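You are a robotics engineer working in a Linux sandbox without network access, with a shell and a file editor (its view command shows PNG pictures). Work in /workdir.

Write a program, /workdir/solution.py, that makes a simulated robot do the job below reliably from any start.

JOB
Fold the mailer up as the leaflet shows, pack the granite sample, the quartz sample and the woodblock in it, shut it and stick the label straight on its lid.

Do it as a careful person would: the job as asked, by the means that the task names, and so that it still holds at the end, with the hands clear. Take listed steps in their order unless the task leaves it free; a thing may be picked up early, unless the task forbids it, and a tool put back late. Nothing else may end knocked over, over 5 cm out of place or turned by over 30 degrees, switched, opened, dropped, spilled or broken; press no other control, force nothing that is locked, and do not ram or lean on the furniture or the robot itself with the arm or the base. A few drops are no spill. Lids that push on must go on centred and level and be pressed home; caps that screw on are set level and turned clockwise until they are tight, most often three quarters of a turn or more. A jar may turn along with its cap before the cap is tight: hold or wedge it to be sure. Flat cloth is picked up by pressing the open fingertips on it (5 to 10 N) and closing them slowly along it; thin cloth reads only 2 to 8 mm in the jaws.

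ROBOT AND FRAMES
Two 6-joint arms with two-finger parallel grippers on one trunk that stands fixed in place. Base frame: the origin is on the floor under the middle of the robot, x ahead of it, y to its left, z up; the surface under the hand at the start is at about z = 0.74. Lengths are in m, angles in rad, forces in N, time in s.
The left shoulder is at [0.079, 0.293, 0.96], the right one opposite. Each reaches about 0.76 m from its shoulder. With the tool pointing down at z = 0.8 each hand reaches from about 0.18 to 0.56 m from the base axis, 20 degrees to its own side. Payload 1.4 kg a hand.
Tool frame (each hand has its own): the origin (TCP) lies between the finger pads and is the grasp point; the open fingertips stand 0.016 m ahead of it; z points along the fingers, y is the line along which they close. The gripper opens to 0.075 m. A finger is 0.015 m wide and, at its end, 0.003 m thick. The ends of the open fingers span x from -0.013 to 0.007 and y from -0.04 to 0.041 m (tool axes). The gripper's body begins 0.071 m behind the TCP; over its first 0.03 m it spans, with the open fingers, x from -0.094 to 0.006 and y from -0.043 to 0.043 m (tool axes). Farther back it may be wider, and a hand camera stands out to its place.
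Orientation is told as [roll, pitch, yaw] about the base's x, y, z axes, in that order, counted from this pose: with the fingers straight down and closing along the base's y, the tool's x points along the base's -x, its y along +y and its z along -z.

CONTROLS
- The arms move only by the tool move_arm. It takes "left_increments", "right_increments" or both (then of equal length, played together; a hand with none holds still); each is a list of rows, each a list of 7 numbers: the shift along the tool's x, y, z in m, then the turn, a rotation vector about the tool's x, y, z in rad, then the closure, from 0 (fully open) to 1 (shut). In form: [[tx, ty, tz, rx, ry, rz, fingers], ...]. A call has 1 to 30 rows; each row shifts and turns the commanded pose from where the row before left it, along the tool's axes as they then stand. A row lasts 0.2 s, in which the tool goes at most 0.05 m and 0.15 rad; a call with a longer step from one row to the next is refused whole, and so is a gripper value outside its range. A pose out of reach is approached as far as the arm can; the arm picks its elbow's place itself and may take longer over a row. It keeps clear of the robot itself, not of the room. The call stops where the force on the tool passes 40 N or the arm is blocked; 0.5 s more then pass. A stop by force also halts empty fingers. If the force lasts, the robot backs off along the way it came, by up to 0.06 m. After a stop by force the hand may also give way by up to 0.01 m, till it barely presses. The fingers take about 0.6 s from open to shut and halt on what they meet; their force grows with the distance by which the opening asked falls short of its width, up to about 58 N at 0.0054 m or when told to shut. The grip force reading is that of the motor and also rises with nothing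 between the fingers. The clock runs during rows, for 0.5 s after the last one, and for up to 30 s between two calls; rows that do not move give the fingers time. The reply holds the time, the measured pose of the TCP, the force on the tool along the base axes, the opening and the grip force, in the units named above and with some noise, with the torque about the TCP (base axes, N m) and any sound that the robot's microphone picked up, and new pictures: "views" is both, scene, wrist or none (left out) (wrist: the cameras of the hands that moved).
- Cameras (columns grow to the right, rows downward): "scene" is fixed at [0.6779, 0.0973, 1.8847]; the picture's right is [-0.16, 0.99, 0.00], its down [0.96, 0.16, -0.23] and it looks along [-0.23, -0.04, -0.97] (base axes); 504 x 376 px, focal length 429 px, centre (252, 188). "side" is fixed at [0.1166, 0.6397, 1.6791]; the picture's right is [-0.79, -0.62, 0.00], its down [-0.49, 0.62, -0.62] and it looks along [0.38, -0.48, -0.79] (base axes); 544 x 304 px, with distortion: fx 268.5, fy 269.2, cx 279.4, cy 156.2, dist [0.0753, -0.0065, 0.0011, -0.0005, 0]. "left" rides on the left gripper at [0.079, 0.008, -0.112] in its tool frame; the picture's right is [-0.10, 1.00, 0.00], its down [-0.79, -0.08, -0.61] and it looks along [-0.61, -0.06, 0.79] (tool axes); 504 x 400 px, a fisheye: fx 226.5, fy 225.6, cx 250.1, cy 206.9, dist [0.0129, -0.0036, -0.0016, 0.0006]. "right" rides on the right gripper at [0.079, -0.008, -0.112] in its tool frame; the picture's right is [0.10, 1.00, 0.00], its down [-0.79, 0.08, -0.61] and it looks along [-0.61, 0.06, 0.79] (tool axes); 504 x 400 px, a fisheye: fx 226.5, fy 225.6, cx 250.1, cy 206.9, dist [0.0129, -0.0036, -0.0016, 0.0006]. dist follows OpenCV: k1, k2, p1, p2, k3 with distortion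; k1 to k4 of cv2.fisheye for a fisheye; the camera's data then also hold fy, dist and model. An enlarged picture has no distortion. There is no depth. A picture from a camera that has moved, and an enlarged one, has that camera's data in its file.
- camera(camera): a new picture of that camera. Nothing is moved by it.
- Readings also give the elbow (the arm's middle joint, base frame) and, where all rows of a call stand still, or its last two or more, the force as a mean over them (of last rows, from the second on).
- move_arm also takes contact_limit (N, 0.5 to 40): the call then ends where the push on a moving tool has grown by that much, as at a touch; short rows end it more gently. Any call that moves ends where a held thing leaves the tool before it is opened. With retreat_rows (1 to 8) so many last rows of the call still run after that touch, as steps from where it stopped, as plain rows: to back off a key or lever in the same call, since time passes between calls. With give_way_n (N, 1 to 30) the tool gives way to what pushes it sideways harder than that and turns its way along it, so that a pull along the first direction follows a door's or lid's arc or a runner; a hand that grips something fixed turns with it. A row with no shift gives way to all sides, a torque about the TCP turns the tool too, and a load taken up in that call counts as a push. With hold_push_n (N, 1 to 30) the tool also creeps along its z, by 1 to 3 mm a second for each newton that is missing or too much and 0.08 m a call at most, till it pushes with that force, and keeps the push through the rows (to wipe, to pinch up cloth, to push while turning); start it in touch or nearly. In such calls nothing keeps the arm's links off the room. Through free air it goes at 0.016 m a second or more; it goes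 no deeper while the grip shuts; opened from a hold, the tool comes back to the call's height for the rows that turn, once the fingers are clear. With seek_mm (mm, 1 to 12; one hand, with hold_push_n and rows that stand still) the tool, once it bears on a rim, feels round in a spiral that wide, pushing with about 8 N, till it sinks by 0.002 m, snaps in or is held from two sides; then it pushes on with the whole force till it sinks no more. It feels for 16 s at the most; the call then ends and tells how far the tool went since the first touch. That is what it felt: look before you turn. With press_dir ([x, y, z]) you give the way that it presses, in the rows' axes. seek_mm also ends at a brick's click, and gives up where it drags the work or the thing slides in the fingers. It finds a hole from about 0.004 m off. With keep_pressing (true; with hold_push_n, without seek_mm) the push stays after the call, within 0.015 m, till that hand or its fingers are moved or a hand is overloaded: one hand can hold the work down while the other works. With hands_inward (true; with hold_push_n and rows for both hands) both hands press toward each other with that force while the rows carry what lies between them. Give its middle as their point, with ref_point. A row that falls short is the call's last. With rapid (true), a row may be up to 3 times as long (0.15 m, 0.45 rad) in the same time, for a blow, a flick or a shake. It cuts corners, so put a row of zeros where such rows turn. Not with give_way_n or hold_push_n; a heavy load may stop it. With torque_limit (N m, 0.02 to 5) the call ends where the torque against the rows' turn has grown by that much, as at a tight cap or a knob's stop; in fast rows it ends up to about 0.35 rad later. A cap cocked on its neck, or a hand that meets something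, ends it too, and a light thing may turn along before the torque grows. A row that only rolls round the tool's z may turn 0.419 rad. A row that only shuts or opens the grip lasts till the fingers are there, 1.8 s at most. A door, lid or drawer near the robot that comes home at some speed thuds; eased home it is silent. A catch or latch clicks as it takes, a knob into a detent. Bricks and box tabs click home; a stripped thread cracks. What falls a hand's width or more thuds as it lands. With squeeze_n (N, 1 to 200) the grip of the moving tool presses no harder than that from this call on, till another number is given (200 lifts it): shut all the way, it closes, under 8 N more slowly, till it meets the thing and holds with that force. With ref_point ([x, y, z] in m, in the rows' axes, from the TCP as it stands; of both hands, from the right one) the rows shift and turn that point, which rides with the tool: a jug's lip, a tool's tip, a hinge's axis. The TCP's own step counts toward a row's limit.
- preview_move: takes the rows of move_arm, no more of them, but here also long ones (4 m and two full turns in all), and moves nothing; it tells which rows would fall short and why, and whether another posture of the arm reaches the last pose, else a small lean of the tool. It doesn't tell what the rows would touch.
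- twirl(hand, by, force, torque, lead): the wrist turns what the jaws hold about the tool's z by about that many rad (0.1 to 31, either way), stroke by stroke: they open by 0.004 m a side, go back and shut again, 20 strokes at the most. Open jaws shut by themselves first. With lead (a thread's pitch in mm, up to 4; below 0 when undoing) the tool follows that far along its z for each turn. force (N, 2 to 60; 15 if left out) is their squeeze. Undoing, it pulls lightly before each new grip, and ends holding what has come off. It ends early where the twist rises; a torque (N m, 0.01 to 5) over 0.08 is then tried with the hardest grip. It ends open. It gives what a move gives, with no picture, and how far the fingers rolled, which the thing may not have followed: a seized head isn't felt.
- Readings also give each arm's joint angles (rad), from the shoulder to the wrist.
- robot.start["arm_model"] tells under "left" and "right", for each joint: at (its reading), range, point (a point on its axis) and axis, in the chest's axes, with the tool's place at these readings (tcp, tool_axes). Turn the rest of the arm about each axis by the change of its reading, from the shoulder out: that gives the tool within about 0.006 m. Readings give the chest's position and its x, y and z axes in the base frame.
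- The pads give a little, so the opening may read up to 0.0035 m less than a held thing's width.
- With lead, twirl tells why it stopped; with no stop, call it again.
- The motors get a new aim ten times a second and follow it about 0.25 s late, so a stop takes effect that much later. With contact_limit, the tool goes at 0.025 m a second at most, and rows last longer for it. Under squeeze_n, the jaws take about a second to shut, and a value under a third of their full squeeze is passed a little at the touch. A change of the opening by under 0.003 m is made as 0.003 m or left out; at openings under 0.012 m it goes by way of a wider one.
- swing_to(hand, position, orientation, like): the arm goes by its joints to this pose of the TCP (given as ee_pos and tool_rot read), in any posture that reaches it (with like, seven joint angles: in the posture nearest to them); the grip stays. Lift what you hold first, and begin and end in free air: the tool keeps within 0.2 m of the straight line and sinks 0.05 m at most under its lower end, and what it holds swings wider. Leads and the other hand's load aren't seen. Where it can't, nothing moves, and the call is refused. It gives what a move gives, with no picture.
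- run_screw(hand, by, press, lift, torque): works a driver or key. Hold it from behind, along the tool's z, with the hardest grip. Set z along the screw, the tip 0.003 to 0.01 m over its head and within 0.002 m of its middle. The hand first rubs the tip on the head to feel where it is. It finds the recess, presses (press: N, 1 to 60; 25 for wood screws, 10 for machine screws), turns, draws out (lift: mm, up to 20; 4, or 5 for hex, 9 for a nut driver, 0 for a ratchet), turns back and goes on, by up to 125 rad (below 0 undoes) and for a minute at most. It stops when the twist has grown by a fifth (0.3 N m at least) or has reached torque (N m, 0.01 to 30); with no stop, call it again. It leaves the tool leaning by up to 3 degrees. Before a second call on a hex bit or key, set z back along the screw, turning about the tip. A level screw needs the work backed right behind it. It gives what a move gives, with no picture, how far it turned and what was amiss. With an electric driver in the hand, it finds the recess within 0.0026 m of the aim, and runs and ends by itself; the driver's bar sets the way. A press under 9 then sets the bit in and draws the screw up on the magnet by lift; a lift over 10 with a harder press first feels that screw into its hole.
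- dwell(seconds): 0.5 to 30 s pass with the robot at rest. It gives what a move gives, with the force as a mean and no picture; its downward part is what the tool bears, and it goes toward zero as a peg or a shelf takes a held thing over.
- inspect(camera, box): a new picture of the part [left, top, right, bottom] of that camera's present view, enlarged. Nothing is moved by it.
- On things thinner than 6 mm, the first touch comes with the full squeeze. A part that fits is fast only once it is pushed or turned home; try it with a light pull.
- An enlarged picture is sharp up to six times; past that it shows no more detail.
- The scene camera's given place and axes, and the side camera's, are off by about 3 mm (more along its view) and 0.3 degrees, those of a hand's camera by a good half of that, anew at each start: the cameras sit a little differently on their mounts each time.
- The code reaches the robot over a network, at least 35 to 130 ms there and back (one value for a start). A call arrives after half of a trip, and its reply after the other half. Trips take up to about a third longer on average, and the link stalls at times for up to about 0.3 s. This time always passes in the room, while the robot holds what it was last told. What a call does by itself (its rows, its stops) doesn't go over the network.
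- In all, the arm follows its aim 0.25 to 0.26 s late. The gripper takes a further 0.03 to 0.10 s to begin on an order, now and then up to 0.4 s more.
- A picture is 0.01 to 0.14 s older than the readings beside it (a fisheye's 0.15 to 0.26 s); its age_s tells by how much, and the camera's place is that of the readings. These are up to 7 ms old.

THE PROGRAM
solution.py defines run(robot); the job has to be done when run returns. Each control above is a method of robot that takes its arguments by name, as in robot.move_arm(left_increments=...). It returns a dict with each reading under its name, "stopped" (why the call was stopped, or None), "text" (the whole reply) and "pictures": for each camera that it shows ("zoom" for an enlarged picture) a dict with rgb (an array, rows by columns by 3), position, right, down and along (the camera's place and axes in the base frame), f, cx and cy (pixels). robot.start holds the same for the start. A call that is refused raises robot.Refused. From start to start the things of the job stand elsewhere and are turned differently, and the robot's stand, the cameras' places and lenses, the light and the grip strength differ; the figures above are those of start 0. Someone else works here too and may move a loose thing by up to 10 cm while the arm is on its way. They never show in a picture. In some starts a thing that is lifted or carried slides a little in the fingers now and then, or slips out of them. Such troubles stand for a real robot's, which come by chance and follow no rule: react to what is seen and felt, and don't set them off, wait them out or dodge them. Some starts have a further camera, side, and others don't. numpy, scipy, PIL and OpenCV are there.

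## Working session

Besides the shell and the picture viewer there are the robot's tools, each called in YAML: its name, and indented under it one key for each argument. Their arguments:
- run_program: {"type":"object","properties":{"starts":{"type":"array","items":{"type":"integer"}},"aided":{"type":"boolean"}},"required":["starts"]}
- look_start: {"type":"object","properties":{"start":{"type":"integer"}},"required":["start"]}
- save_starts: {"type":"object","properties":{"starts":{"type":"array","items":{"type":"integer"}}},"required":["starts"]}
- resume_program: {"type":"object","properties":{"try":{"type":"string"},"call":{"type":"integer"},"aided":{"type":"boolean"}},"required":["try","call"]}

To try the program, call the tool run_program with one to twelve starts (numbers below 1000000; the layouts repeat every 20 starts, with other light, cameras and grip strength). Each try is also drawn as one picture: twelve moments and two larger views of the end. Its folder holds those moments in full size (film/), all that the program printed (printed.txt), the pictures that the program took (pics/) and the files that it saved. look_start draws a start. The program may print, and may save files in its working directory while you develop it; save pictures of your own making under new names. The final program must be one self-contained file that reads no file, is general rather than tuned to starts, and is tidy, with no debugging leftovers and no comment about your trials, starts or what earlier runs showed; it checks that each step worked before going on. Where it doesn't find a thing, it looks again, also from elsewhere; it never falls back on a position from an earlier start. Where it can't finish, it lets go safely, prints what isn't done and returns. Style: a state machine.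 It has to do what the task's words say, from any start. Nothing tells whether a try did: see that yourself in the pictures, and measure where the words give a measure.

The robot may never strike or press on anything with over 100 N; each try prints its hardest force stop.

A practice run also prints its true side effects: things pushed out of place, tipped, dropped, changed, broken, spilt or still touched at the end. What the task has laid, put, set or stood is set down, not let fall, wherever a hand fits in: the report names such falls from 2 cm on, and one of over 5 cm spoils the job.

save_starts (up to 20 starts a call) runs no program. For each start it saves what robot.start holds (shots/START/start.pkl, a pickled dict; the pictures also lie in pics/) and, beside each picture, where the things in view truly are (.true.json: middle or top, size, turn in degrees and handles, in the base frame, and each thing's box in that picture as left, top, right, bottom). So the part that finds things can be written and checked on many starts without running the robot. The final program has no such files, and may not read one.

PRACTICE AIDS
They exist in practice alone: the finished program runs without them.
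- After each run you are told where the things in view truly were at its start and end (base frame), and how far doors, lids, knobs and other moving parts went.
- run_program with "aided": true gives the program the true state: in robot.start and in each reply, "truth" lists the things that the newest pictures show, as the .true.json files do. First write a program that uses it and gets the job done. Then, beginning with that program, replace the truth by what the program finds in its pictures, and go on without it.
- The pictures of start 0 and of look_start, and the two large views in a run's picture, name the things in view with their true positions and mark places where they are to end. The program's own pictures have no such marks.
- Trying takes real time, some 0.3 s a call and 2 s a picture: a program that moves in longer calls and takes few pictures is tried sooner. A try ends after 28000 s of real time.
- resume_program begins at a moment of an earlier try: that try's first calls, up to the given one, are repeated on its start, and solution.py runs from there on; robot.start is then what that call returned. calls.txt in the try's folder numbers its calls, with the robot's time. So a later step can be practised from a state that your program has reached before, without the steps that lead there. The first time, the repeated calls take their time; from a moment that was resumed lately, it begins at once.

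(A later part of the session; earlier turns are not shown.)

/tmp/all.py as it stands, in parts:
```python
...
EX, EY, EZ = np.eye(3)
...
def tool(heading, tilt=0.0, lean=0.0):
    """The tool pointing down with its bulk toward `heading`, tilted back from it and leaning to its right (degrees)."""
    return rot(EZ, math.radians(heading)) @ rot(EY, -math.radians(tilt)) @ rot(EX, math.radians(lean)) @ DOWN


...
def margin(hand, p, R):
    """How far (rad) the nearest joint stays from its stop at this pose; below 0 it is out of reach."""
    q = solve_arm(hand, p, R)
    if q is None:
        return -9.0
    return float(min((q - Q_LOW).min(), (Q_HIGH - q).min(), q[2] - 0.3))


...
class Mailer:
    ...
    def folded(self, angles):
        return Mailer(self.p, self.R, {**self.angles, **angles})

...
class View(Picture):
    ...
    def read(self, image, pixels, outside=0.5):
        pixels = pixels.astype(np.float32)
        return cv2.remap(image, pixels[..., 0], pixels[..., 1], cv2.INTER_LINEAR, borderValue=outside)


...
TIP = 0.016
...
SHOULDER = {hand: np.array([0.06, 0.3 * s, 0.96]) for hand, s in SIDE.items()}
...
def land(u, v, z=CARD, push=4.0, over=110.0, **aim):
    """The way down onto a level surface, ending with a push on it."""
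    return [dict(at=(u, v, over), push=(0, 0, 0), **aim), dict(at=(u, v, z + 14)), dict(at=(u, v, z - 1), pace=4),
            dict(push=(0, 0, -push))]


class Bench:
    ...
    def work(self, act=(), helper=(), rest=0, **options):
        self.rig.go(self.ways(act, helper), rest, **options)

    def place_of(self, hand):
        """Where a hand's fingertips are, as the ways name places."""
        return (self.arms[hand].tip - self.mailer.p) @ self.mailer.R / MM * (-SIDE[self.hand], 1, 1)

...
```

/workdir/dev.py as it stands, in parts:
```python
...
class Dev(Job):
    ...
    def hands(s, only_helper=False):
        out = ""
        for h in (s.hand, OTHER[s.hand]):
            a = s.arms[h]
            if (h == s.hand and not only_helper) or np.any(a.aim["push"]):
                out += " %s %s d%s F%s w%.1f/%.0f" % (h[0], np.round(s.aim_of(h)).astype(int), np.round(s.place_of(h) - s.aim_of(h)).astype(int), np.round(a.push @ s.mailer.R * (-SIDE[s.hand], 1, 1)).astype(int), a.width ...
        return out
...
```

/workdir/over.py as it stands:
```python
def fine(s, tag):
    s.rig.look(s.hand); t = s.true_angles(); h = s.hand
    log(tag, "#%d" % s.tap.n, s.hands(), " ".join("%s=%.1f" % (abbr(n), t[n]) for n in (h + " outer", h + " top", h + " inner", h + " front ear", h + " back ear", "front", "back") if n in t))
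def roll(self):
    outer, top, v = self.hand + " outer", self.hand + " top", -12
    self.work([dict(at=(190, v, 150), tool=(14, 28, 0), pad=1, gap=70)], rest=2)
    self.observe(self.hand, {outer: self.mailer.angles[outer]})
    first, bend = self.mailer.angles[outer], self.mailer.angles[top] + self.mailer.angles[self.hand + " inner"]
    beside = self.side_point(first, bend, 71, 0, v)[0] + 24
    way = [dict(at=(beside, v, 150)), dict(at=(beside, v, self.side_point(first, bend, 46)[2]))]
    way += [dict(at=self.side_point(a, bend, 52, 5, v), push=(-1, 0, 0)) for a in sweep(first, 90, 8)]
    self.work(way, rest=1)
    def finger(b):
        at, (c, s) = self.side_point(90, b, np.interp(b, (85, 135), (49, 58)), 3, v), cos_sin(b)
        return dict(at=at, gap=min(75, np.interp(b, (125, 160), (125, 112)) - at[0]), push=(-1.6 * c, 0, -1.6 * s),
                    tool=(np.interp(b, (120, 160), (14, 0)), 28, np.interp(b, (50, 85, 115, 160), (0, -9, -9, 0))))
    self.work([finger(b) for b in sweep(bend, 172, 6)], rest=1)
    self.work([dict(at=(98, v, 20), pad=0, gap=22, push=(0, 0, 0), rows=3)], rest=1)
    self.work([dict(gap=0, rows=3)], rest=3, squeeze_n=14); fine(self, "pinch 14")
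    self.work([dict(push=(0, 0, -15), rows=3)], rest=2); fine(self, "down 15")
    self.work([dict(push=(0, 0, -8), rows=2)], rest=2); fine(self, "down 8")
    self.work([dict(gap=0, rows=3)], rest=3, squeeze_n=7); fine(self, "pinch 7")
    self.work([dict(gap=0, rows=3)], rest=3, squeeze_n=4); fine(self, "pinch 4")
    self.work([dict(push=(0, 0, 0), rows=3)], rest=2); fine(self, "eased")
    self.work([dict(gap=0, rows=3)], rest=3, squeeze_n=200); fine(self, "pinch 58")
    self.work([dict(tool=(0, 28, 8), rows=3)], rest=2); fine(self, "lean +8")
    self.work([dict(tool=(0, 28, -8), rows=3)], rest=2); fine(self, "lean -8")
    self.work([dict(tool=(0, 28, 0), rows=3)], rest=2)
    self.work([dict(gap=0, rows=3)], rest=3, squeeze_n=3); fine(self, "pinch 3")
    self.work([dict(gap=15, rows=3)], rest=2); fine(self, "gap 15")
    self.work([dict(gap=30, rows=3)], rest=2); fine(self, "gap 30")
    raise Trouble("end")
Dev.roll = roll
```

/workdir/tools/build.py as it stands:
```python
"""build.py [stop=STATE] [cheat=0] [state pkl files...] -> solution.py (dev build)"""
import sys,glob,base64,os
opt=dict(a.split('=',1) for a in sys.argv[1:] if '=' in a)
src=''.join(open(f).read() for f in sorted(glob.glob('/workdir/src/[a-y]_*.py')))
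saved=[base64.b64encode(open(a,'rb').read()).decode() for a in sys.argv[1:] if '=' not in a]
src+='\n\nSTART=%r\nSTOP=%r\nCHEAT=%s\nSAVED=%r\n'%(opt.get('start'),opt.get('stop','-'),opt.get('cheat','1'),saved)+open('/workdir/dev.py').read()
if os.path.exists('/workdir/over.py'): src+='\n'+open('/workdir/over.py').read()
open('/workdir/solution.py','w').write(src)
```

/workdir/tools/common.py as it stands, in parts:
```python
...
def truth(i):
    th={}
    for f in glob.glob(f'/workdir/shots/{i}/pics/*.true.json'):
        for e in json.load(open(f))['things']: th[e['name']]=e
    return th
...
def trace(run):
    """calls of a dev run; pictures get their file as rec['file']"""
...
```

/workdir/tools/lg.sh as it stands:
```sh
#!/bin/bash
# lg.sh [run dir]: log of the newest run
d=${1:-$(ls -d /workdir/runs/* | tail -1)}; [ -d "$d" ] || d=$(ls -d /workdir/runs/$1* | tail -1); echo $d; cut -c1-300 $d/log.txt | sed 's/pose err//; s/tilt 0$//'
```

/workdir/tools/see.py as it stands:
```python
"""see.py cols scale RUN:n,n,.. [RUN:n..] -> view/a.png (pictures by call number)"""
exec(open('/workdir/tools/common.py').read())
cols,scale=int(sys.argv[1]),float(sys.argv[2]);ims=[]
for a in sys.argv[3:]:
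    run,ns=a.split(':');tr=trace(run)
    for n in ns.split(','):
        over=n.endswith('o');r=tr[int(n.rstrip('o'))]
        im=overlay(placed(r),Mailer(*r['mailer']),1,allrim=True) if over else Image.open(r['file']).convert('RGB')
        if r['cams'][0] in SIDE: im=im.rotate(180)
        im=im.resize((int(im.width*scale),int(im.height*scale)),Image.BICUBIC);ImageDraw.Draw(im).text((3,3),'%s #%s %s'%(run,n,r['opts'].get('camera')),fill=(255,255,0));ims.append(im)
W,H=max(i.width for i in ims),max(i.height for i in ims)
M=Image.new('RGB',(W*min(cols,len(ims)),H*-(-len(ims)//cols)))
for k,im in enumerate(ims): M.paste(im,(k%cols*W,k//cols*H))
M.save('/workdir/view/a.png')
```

```bash
cd /workdir; tools/lg.sh
```

```text
/workdir/runs/037_start2
== first_side #220 t370
  look #222 left n=139 lo 42/?  [-3.9  1.1 -0.7] 0.0 
   TEXT #225 stopped in row 4 (left hand): the held thing left the tool; the commanded pose is now the measured one
pinch 14 #228  l [ 98 -12  20] d[-1  1  2] F[0 0 0] w14.6/8 r [-106   18   42] d[ 0 -4 -4] F[  0   0 -10] w2.9/5 lo=90.1 lt=71.5 li=101.3 lfe=89.7 lbe=89.7
down 15 #230  l [ 98 -12  20] d[ 1  0 -1] F[  0  -2 -11] w8.9/16 r [-106   18   42] d[ 0 -4 -4] F[  0   0 -10] w3.0/5 lo=89.8 lt=74.7 li=105.5 lfe=89.5 lbe=89.5
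down 8 #232  l [ 98 -12  20] d[ 1  0 -1] F[ 0 -1 -5] w8.9/16 r [-106   18   42] d[ 0 -4 -4] F[  0   0 -10] w3.0/6 lo=89.8 lt=74.8 li=105.4 lfe=89.5 lbe=89.5
pinch 7 #234  l [ 98 -12  20] d[ 1  0 -1] F[ 0  0 -5] w8.6/38 r [-106   18   42] d[ 0 -4 -4] F[  0  -1 -10] w3.0/6 lo=89.8 lt=74.8 li=105.4 lfe=89.5 lbe=89.5
pinch 4 #236  l [ 98 -12  20] d[ 1  0 -1] F[ 0  0 -5] w8.6/38 r [-106   18   42] d[ 0 -4 -4] F[  0  -1 -10] w3.0/6 lo=89.8 lt=74.8 li=105.4 lfe=89.5 lbe=89.5
eased #238  l [ 98 -12  20] d[2 1 1] F[-1  1  0] w8.6/38 r [-106   18   42] d[ 0 -5 -4] F[ 0  0 -9] w3.0/6 lo=90.0 lt=74.8 li=105.4 lfe=89.6 lbe=89.6
pinch 58 #240  l [ 98 -12  20] d[2 1 1] F[0 0 0] w8.6/37 r [-106   18   42] d[ 0 -5 -4] F[  0   0 -10] w3.0/6 lo=90.0 lt=74.8 li=105.4 lfe=89.6 lbe=89.6
lean +8 #242  l [ 98 -12  20] d[10  0 -1] F[ 3 -2  0] w9.1/40 r [-106   18   42] d[  6 -11  -8] F[-2  0 -8] w3.0/4 lo=89.8 lt=73.7 li=106.5 lfe=89.5 lbe=89.5
lean -8 #244  l [ 98 -12  20] d[-5 -3  4] F[-4  4 -6] w9.3/42 r [-106   18   42] d[ -7  -8 -10] F[ 0 -2 -8] w3.6/6 lo=90.4 lt=77.9 li=102.5 lfe=90.0 lbe=89.9
pinch 3 #247  l [ 98 -12  20] d[-2 -3 -1] F[2 0 1] w8.6/38 r [-106   18   42] d[ -5 -13 -14] F[-1 -2 -5] w3.2/4 lo=89.8 lt=74.8 li=105.4 lfe=89.5 lbe=89.6
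gap 15 #249  l [ 98 -12  20] d[ 0 -3  0] F[1 0 1] w15.8/0 r [-106   18   42] d[ -5 -13 -15] F[-1 -2 -6] w3.2/4 lo=89.7 lt=75.2 li=104.0 lfe=89.5 lbe=89.5
gap 30 #251  l [ 98 -12  20] d[ 2 -3  0] F[0 0 0] w29.6/0 r [-106   18   42] d[ -5 -14 -15] F[-1 -2 -5] w3.2/4 lo=89.7 lt=75.2 li=103.9 lfe=89.5 lbe=89.5
TROUBLE end
failed #252 t410 l [ 98 -12  20] d[ 2 -3  0] F[0 0 0] w29.6/0 r [-106   18   42] d[ -5 -14 -15] F[-1 -2 -5] w3.2/4 | lfe=90 lbe=90 lo=90 lt=75 li=104 rfe=83 rbe=85 ro=35 rt=16 ri=1 |  [-6.8  7.2 -1.7] 1.0 
```

```bash
cd /workdir; python - <<'E'
s=open('over.py').read()
a=s.index('    self.work([dict(at=(98, v, 20)'); b=s.index('Dev.roll = roll')
s=s[:a]+'''    self.work([dict(at=(98, v, 22), pad=0, gap=22, push=(0, 0, 0), rows=3)], rest=1, squeeze_n=200)
    self.work([dict(at=(99, v, 20), gap=14, push=(0, 0, -3)), dict(rows=2), dict(at=(99, v, 17), gap=8, push=(0, 0, -6)), dict(at=(99, v, 14), rows=3)], rest=1); fine(self, "gap 8")
    self.work([dict(at=(99, v, 11), push=(0, 0, -13), rows=3)], rest=2); fine(self, "down 13")
    self.work([dict(push=(0, 0, 0), rows=2)], rest=1); fine(self, "eased")
    u = self.place_of(self.hand)[0]
    self.work([dict(gap=30, rows=3), dict(at=(u, -20, 88))]); fine(self, "open")
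    self.work(land(u - 2.5, -14, 70, 3, 88, tool=(12, 32, 0), gap=0), rest=2); fine(self, "press 3")
    for force in (8, 14, 20):
        self.work([dict(push=(0, 0, -force), rows=2)], rest=3); fine(self, "press %d" % force)
    self.mailer = self.mailer.folded({outer: 90, top: 90, self.hand + " inner": 90})
'''+s[b:]
open('over.py','w').write(s)
E
python tools/build.py runs/032_start2/state_220_first_side.pkl
```

```text
(no output)
```

resume_program:
  try: "032_start2"
  call: 220
  aided: true

```text
start 2: the program ran to its end; ended at 440 s after 55 calls; force stops 0; side effects: none; picture: runs/038_start2/film.png
truly, at the start (base frame, m): mailer middle [0.415, 0.061, 0.741], turned -70.0 degrees; granite sample middle [0.54, 0.474, 0.749], turned 45.0 degrees; mailer inside top [0.418, 0.063, 0.743], turned -70.0 degrees; quartz sample middle [0.612, 0.324, 0.749], turned 15.0 degrees; woodblock middle [0.342, -0.261, 0.749], turned -23.0 degrees; label middle [0.596, -0.253, 0.815], turned -88.0 degrees; mailer right front ear middle [0.373, -0.088, 0.741], turned to -0.0 degrees (shut 90.0, open 0.0); mailer front wall middle [0.33, 0.031, 0.741], turned to 0.0 degrees (shut 90.0, open 0.0); mailer right outer wall middle [0.46, -0.066, 0.741], turned to -0.0 degrees (shut 90.0, open 0.0); mailer right wall top middle [0.472, -0.099, 0.741], turned to 0.0 degrees (shut 90.0, open 0.0); mailer right inner wall middle [0.484, -0.131, 0.741], turned to 0.0 degrees (shut 90.0, open 0.0); mailer right back ear middle [0.541, -0.027, 0.741], turned to 0.0 degrees (shut 90.0, open 0.0); mailer left front ear middle [0.288, 0.15, 0.741], turned to -0.0 degrees (shut 90.0, open 0.0); mailer back wall middle [0.5, 0.092, 0.741], turned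 to -0.0 degrees (shut 90.0, open 0.0); mailer left inner wall middle [0.345, 0.253, 0.741], turned to 0.0 degrees (shut 90.0, open 0.0); mailer left outer wall middle [0.369, 0.188, 0.741], turned to -0.0 degrees (shut 90.0, open 0.0)
truly, at the end (base frame, m): mailer middle [0.393, 0.058, 0.741], turned -88.0 degrees; granite sample middle [0.54, 0.474, 0.749], turned 45.0 degrees; mailer inside top [0.397, 0.058, 0.743], turned -88.0 degrees; quartz sample middle [0.612, 0.324, 0.749], turned 15.0 degrees; woodblock middle [0.342, -0.261, 0.749], turned -23.0 degrees; label middle [0.596, -0.253, 0.815], turned -88.0 degrees; mailer left wall top middle [0.389, 0.158, 0.805], turned to 85.5 degrees (shut 90.0, open 0.0); mailer right wall top middle [0.397, -0.042, 0.805], turned to 80.7 degrees (shut 90.0, open 0.0); mailer right lid wing middle [0.458, -0.055, 0.863], turned to 0.1 degrees (shut 90.0, open 0.0); mailer left lid wing middle [0.449, 0.176, 0.863], turned to 0.1 degrees (shut 90.0, open 0.0); mailer left front ear middle [0.356, 0.157, 0.772], turned to 89.5 degrees (shut 90.0, open 0.0); mailer left inner wall middle [0.39, 0.154, 0.774], turned to 93.8 degrees (shut 90.0, open 0.0); mailer right front ear middle [0.364, -0.043, 0.772], turned to 89.5 degrees (shut 90.0, open 0.0); mailer left outer wall middle [0.389, 0.162, 0.773], turned to 89.6 degrees (shut 90.0, open 0.0); mailer right inner wall middle [0.397, -0.038, 0.775], turned to 98.6 degrees (shut 90.0, open 0.0); mailer right outer wall middle [0.397, -0.045, 0.773], turned to 89.6 degrees (shut 90.0, open 0.0)
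truly, parts that move: mailer right front ear turns from 90 (shut) to 0 (open) degrees: -0 at the start, -0 to 89.8 on the way, 89.5 at the end; mailer front wall turns from 90 (shut) to 0 (open) degrees: 0 at the start, 0 to 87.3 on the way, 87.3 at the end; mailer right outer wall turns from 90 (shut) to 0 (open) degrees: -0 at the start, -0 to 90.2 on the way, 89.6 at the end; mailer right wall top turns from 90 (shut) to 0 (open) degrees: 0 at the start, 0 to 81.9 on the way, 80.7 at the end; mailer right inner wall turns from 90 (shut) to 0 (open) degrees: 0 at the start, 0 to 108.4 on the way, 98.6 at the end; mailer right back ear turns from 90 (shut) to 0 (open) degrees: 0 at the start, 0 to 89.8 on the way, 89.8 at the end; mailer left front ear turns from 90 (shut) to 0 (open) degrees: -0 at the start, -0 to 90 on the way, 89.5 at the end; mailer back wall turns from 90 (shut) to 0 (open) degrees: -0 at the start, -0 to 88.3 on the way, 88.2 at the end
```

```bash
cd /workdir; tools/lg.sh
```

```text
/workdir/runs/038_start2
== first_side #220 t370
  look #222 left n=145 lo 42/?  [-2.7  1.5 -0.8] 0.2 
   TEXT #225 stopped in row 4 (left hand): the held thing left the tool; the commanded pose is now the measured one
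gap 8 #228  l [ 99 -12  14] d[-1 -4  3] F[  1   2 -10] w9.1/12 r [-105   18   42] d[ 1 -4 -3] F[ -1   1 -10] w1.9/56 lo=89.8 lt=76.0 li=104.3 lfe=89.5 lbe=89.5
   TEXT #229 heard: click, click
down 13 #230  l [ 99 -12  11] d[-2 -3  2] F[  1   2 -17] w9.3/13 r [-105   18   42] d[ 0 -3 -3] F[ 0  0 -9] w1.9/57 lo=89.7 lt=80.8 li=99.5 lfe=89.5 lbe=89.5
eased #232  l [ 99 -12  11] d[ 0 -3  1] F[-1  1 -2] w9.1/12 r [-105   18   42] d[ 0 -4 -3] F[  1   2 -11] w1.9/57 lo=89.7 lt=80.8 li=99.5 lfe=89.5 lbe=89.5
open #234  l [ 99 -20  88] d[-2 -1  0] F[1 1 1] w30.2/0 r [-105   18   42] d[ 0 -3 -3] F[  0   0 -10] w1.9/57 lo=89.6 lt=80.6 li=98.7 lfe=89.5 lbe=89.5
press 3 #236  l [ 97 -14  69] d[ 2 -3  1] F[-1  1 -6] w0.0/44 r [-105   18   42] d[ 0 -3 -3] F[ 0  0 -9] w1.9/57 lo=89.6 lt=80.6 li=98.7 lfe=89.5 lbe=89.5
press 8 #238  l [ 97 -14  69] d[ 1 -2  2] F[  0   1 -12] w0.0/43 r [-105   18   42] d[-1 -3 -3] F[ 0 -1 -8] w1.9/57 lo=89.7 lt=80.6 li=98.7 lfe=89.5 lbe=89.5
press 14 #240  l [ 97 -14  69] d[ 0 -2  2] F[  0   1 -18] w0.0/43 r [-105   18   42] d[ 0 -3 -3] F[ 0 -1 -9] w1.9/56 lo=89.7 lt=80.6 li=98.7 lfe=89.5 lbe=89.5
press 20 #242  l [ 97 -14  69] d[ 2 -5 -3] F[  0   1 -22] w0.0/43 r [-105   18   42] d[ 0 -3 -3] F[ 0 -1 -9] w1.9/57 lo=90.4 lt=83.3 li=96.0 lfe=90.0 lbe=90.0
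released #245 t404 l [ 97 -14  69] d[-1 -1  2] F[  0   1 -17] w0.0/43 | fron=87 lfe=90 lbe=90 lo=90 lt=83 li=96 rfe=83 ri=1 |  [-2.7  2.5 -0.8] -0.8 
== second_side #247 t405
  look #249 right n=143 fron 84/87 lfe 84/90 lbe 86/90 lt 90/83 li 90/96 ro 39/?  [ 1.1  1.8 -1. ] -0.3 
   TEXT #251 stopped in row 29 (right hand): the held thing left the tool; the commanded pose is now the measured one
gap 8 #255  r [ 99 -12  14] d[1 0 9] F[ -1   2 -13] w8.7/28 l [-100  -12   69] d[ 0 -1  2] F[ -1  -1 -15] w0.0/43 ro=90.1 rt=71.8 ri=108.4 rfe=89.7 rbe=89.7
down 13 #257  r [ 99 -12  11] d[ 1  1 12] F[ -1   3 -22] w8.7/28 l [-100  -12   69] d[ 0 -1  1] F[  0   0 -14] w0.0/44 ro=90.2 rt=72.3 ri=107.9 rfe=89.7 rbe=89.7
eased #259  r [ 99 -12  11] d[ 1 -1 10] F[-1  3 -9] w8.7/28 l [-100  -12   69] d[ 0 -1  2] F[  0   1 -17] w0.0/44 ro=90.2 rt=72.4 ri=107.7 rfe=89.8 rbe=89.8
open #261  r [100 -20  88] d[ 2 -2 -1] F[0 0 1] w29.6/0 l [-100  -12   69] d[ 0 -1  2] F[  0   0 -17] w0.0/43 ro=89.7 rt=75.3 ri=103.8 rfe=89.5 rbe=89.5
   TEXT #262 heard: click, click
press 3 #263  r [ 98 -14  69] d[ 4 -2  2] F[-1  1 -8] w0.0/44 l [-100  -12   69] d[-1 -1  1] F[  0   0 -14] w0.0/44 ro=89.6 rt=80.6 ri=98.7 rfe=89.5 rbe=89.5
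press 8 #265  r [ 98 -14  69] d[ 4 -1  3] F[ -1   1 -13] w0.0/44 l [-100  -12   69] d[-1 -1  1] F[  0   0 -14] w0.0/44 ro=89.6 rt=80.6 ri=98.7 rfe=89.5 rbe=89.5
press 14 #267  r [ 98 -14  69] d[ 5 -1  3] F[  0   1 -18] w0.0/43 l [-100  -12   69] d[ 0 -1  1] F[ -1   0 -14] w0.0/43 ro=89.6 rt=80.6 ri=98.7 rfe=89.5 rbe=89.5
press 20 #269  r [ 98 -14  69] d[ 7 -3  0] F[ -1   1 -23] w0.0/44 l [-100  -12   69] d[ 0 -1  1] F[  0   0 -14] w0.0/44 ro=90.2 rt=80.6 ri=98.6 rfe=89.8 rbe=89.8
let go #271 t438 r [ 98 -14 110] d[2 0 1] F[0 0 0] w0.0/44 | lfe=90 lo=90 lt=86 li=94 rfe=90 ro=90 rt=81 ri=99 |  [ 1.  -0.2 -1. ] -0.3 
```

```bash
cd /workdir
rm over.py; python - <<'E'
exec(open('tools/common.py').read())
for i in range(20):
    t=truth(i);out='%2d mailer %.2f %5.2f %4d |'%(i,*t['mailer']['centre'][:2],t['mailer']['yaw'])
    for n,h in (('granite sample','left'),('quartz sample','left'),('woodblock','right')):
        e=t[n];c=np.array(e['centre']);best=(-9,)
        yaw=e['yaw']+(0 if e['size'][0]>e['size'][1] else 90)
        for hd in (yaw,yaw+180):
            for tilt in (28,33,38):
                R=tool(hd,tilt);p=np.r_[c[:2],0.747]-R[:,2]*TIP
                best=max(best,(min(margin(h,p,R),margin(h,p+0.07*EZ,R)),tilt,(hd+180)%360-180))
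        out+=' %.2f %5.2f r%.2f hd%4d m%4.0f t%d |'%(c[0],c[1],np.linalg.norm((c-SHOULDER[h])[:2]),best[2] if len(best)>1 else 0,max(-99,math.degrees(best[0])),best[1])
    e=t['label'];out+=' label %.2f %.2f %d'%(*e['centre'][:2],e['yaw'])
    print(out)
print(t.keys(),t['label'],t['woodblock'])
E
```

```text
 0 mailer 0.40  0.05 -116 | 0.30  0.35 r0.25 hd -47 m  26 t28 | 0.42  0.34 r0.36 hd  30 m  44 t28 | 0.51 -0.25 r0.45 hd  77 m  41 t33 | label 0.69 -0.27 -117
 1 mailer 0.35  0.12  -74 | 0.38  0.47 r0.36 hd  98 m  43 t28 | 0.51  0.46 r0.48 hd -47 m  44 t38 | 0.26 -0.22 r0.21 hd -31 m  16 t28 | label 0.39 -0.31 -99
 2 mailer 0.41  0.06  -70 | 0.54  0.47 r0.51 hd -45 m  40 t38 | 0.61  0.32 r0.55 hd 105 m -99 t38 | 0.34 -0.26 r0.28 hd  67 m  35 t28 | label 0.60 -0.25 -88
 3 mailer 0.45 -0.04 -106 | 0.54  0.38 r0.49 hd  -6 m  72 t33 | 0.63  0.22 r0.57 hd -26 m  58 t38 | 0.43 -0.45 r0.40 hd   6 m  56 t28 | label 0.57 -0.39 -88
 4 mailer 0.47 -0.09   31 | 0.41  0.34 r0.35 hd  63 m  50 t28 | 0.50  0.32 r0.44 hd -51 m  57 t33 | 0.45 -0.38 r0.40 hd  70 m  31 t28 | label 0.64 -0.39 -65
 5 mailer 0.36  0.13 -118 | 0.37  0.40 r0.33 hd  70 m  42 t28 | 0.50  0.37 r0.45 hd  29 m  67 t28 | 0.35 -0.21 r0.31 hd -41 m  40 t28 | label 0.62 -0.23 -105
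 6 mailer 0.49 -0.03   14 | 0.29  0.24 r0.24 hd -23 m  13 t28 | 0.40  0.41 r0.35 hd  26 m  41 t28 | 0.27 -0.18 r0.24 hd 118 m  17 t28 | label 0.44 -0.25 -98
 7 mailer 0.47  0.16 -138 | 0.52  0.36 r0.47 hd -15 m  68 t33 | 0.35  0.42 r0.31 hd -32 m  41 t28 | 0.39 -0.16 r0.36 hd -15 m  46 t28 | label 0.48 -0.27 -88
 8 mailer 0.34  0.09  -82 | 0.36  0.37 r0.31 hd -13 m  31 t28 | 0.47  0.33 r0.41 hd  56 m  60 t33 | 0.36 -0.37 r0.31 hd -33 m  30 t28 | label 0.48 -0.32 -82
 9 mailer 0.45  0.10  -47 | 0.34  0.44 r0.31 hd -60 m  22 t28 | 0.46  0.43 r0.42 hd  63 m  61 t33 | 0.46 -0.28 r0.40 hd -51 m  58 t33 | label 0.53 -0.19 -95
10 mailer 0.45  0.16   49 | 0.60  0.43 r0.56 hd -26 m  54 t38 | 0.33  0.42 r0.29 hd -19 m  31 t28 | 0.39 -0.28 r0.33 hd  35 m  37 t28 | label 0.55 -0.13 -98
11 mailer 0.45  0.02 -151 | 0.58  0.39 r0.53 hd -23 m  66 t38 | 0.43  0.41 r0.39 hd -51 m  47 t28 | 0.37 -0.32 r0.31 hd -18 m  30 t28 | label 0.48 -0.41 -81
12 mailer 0.43  0.05  -74 | 0.36  0.37 r0.31 hd   6 m  29 t28 | 0.45  0.31 r0.39 hd  90 m  21 t28 | 0.33 -0.28 r0.27 hd  14 m  21 t28 | label 0.53 -0.24 -72
13 mailer 0.45  0.33  157 | 0.54  0.53 r0.54 hd  -6 m  67 t38 | 0.65  0.42 r0.60 hd 102 m -99 t38 | 0.44 -0.26 r0.38 hd  96 m  20 t28 | label 0.66 -0.09 -107
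14 mailer 0.47  0.07   57 | 0.48  0.32 r0.42 hd   1 m  57 t28 | 0.62  0.34 r0.57 hd -59 m  17 t38 | 0.47 -0.37 r0.42 hd -24 m  59 t28 | label 0.61 -0.31 -70
15 mailer 0.50  0.13  164 | 0.67  0.32 r0.61 hd  46 m  16 t38 | 0.41  0.31 r0.35 hd  13 m  39 t28 | 0.51 -0.28 r0.45 hd  -1 m  66 t28 | label 0.70 -0.19 -81
16 mailer 0.35  0.00   29 | 0.36  0.37 r0.31 hd -22 m  34 t28 | 0.53  0.45 r0.49 hd -49 m  42 t38 | 0.31 -0.27 r0.25 hd -58 m  28 t28 | label 0.41 -0.26 -63
17 mailer 0.45  0.02 -102 | 0.30  0.30 r0.24 hd -85 m  20 t28 | 0.44  0.35 r0.38 hd -14 m  49 t28 | 0.32 -0.30 r0.26 hd  81 m  27 t28 | label 0.52 -0.24 -121
18 mailer 0.46  0.19  -84 | 0.39  0.47 r0.37 hd -53 m  30 t28 | 0.54  0.43 r0.49 hd   1 m  72 t33 | 0.36 -0.20 r0.32 hd  39 m  33 t28 | label 0.69 -0.21 -67
19 mailer 0.42  0.18  137 | 0.34  0.40 r0.30 hd  45 m  28 t28 | 0.49  0.38 r0.44 hd  40 m  66 t28 | 0.32 -0.20 r0.28 hd  44 m  25 t28 | label 0.49 -0.22 -81
dict_keys(['mailer', 'granite sample', 'mailer inside', 'quartz sample', 'woodblock', 'label', 'mailer tuck flap', 'mailer right outer wall', 'mailer right wall top', 'mailer lid', 'mailer right front ear', 'mailer right inner wall', 'mailer left lid wing', 'mailer right back ear', 'mailer back wall', 'mailer right lid wing']) {'name': 'label', 'centre': [0.493, -0.218, 0.815], 'size': [0.06, 0.08, 0.0], 'yaw': -81.0, 'tilt': 0, 'foot_top_z': [0.815, 0.816], 'box': [35, 235, 66, 264]} {'name': 'woodblock', 'centre': [0.323, -0.201, 0.749], 'size': [0.04, 0.072, 0.018], 'yaw': -46.0, 'tilt': 0, 'foot_top_z': [0.74, 0.758], 'box': [17, 157, 45, 192]}
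```

```bash
cd /workdir; ls runs/038_start2/*.pkl; tail -3 runs/038_start2/calls.txt; python - <<'E'
exec(open('tools/common.py').read())
tr=trace('038_start2');print({k:v for k,v in tr[229].items() if k not in('truth','arms','mailer','text')}.keys(), repr(tr[229]['text'][-300:]), repr(tr[229]['text'][:100]))
print(tr[225]['stopped'])
E
python tools/see.py 2 1.4 038_start2:271,272,273,274
```

```text
runs/038_start2/state_247_second_side.pkl
runs/038_start2/state_275_None.pkl
runs/038_start2/trace.pkl
273 438.6 s inspect
274 438.7 s inspect
275 439.8 s dwell
dict_keys(['stopped', 't', 'left_ee_pos', 'left_tool_rot', 'left_wrist_force', 'left_mean force', 'left_ft_torque', 'left_width', 'left_finger_force', 'left_joint angles', 'left_elbow', 'right_ee_pos', 'right_tool_rot', 'right_wrist_force', 'right_mean force', 'right_ft_torque', 'right_width', 'right_finger_force', 'right_joint angles', 'right_elbow', "left joints allow a turn about the tool's z of", 'chest position', 'chest axes', 'heard', 'n', 'call', 'opts', 'cams', 'hand', 'scene_error']) "ght_joint angles: [0.757, 0.525, 0.0, 2.15, -0.131, 2.025, 0.581]\nright_elbow: [0.171, -0.195, 1.188]\nleft joints allow a turn about the tool's z of: [2.618, -1.571]\nchest position: [-0.0003, 0.0, 0.96]\nchest axes: [[1.0, 0.0, 0.0004], [0.0, 1.0, 0.0001], [-0.0004, -0.0001, 1.0]]\nheard: click, click" 't: 389.1\nleft_ee_pos: [0.3671, 0.1585, 0.7635]\nleft_tool_rot: [0.018, -0.468, -0.007]\nleft_wrist_for'
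stopped in row 4 (left hand): the held thing left the tool; the commanded pose is now the measured one
```

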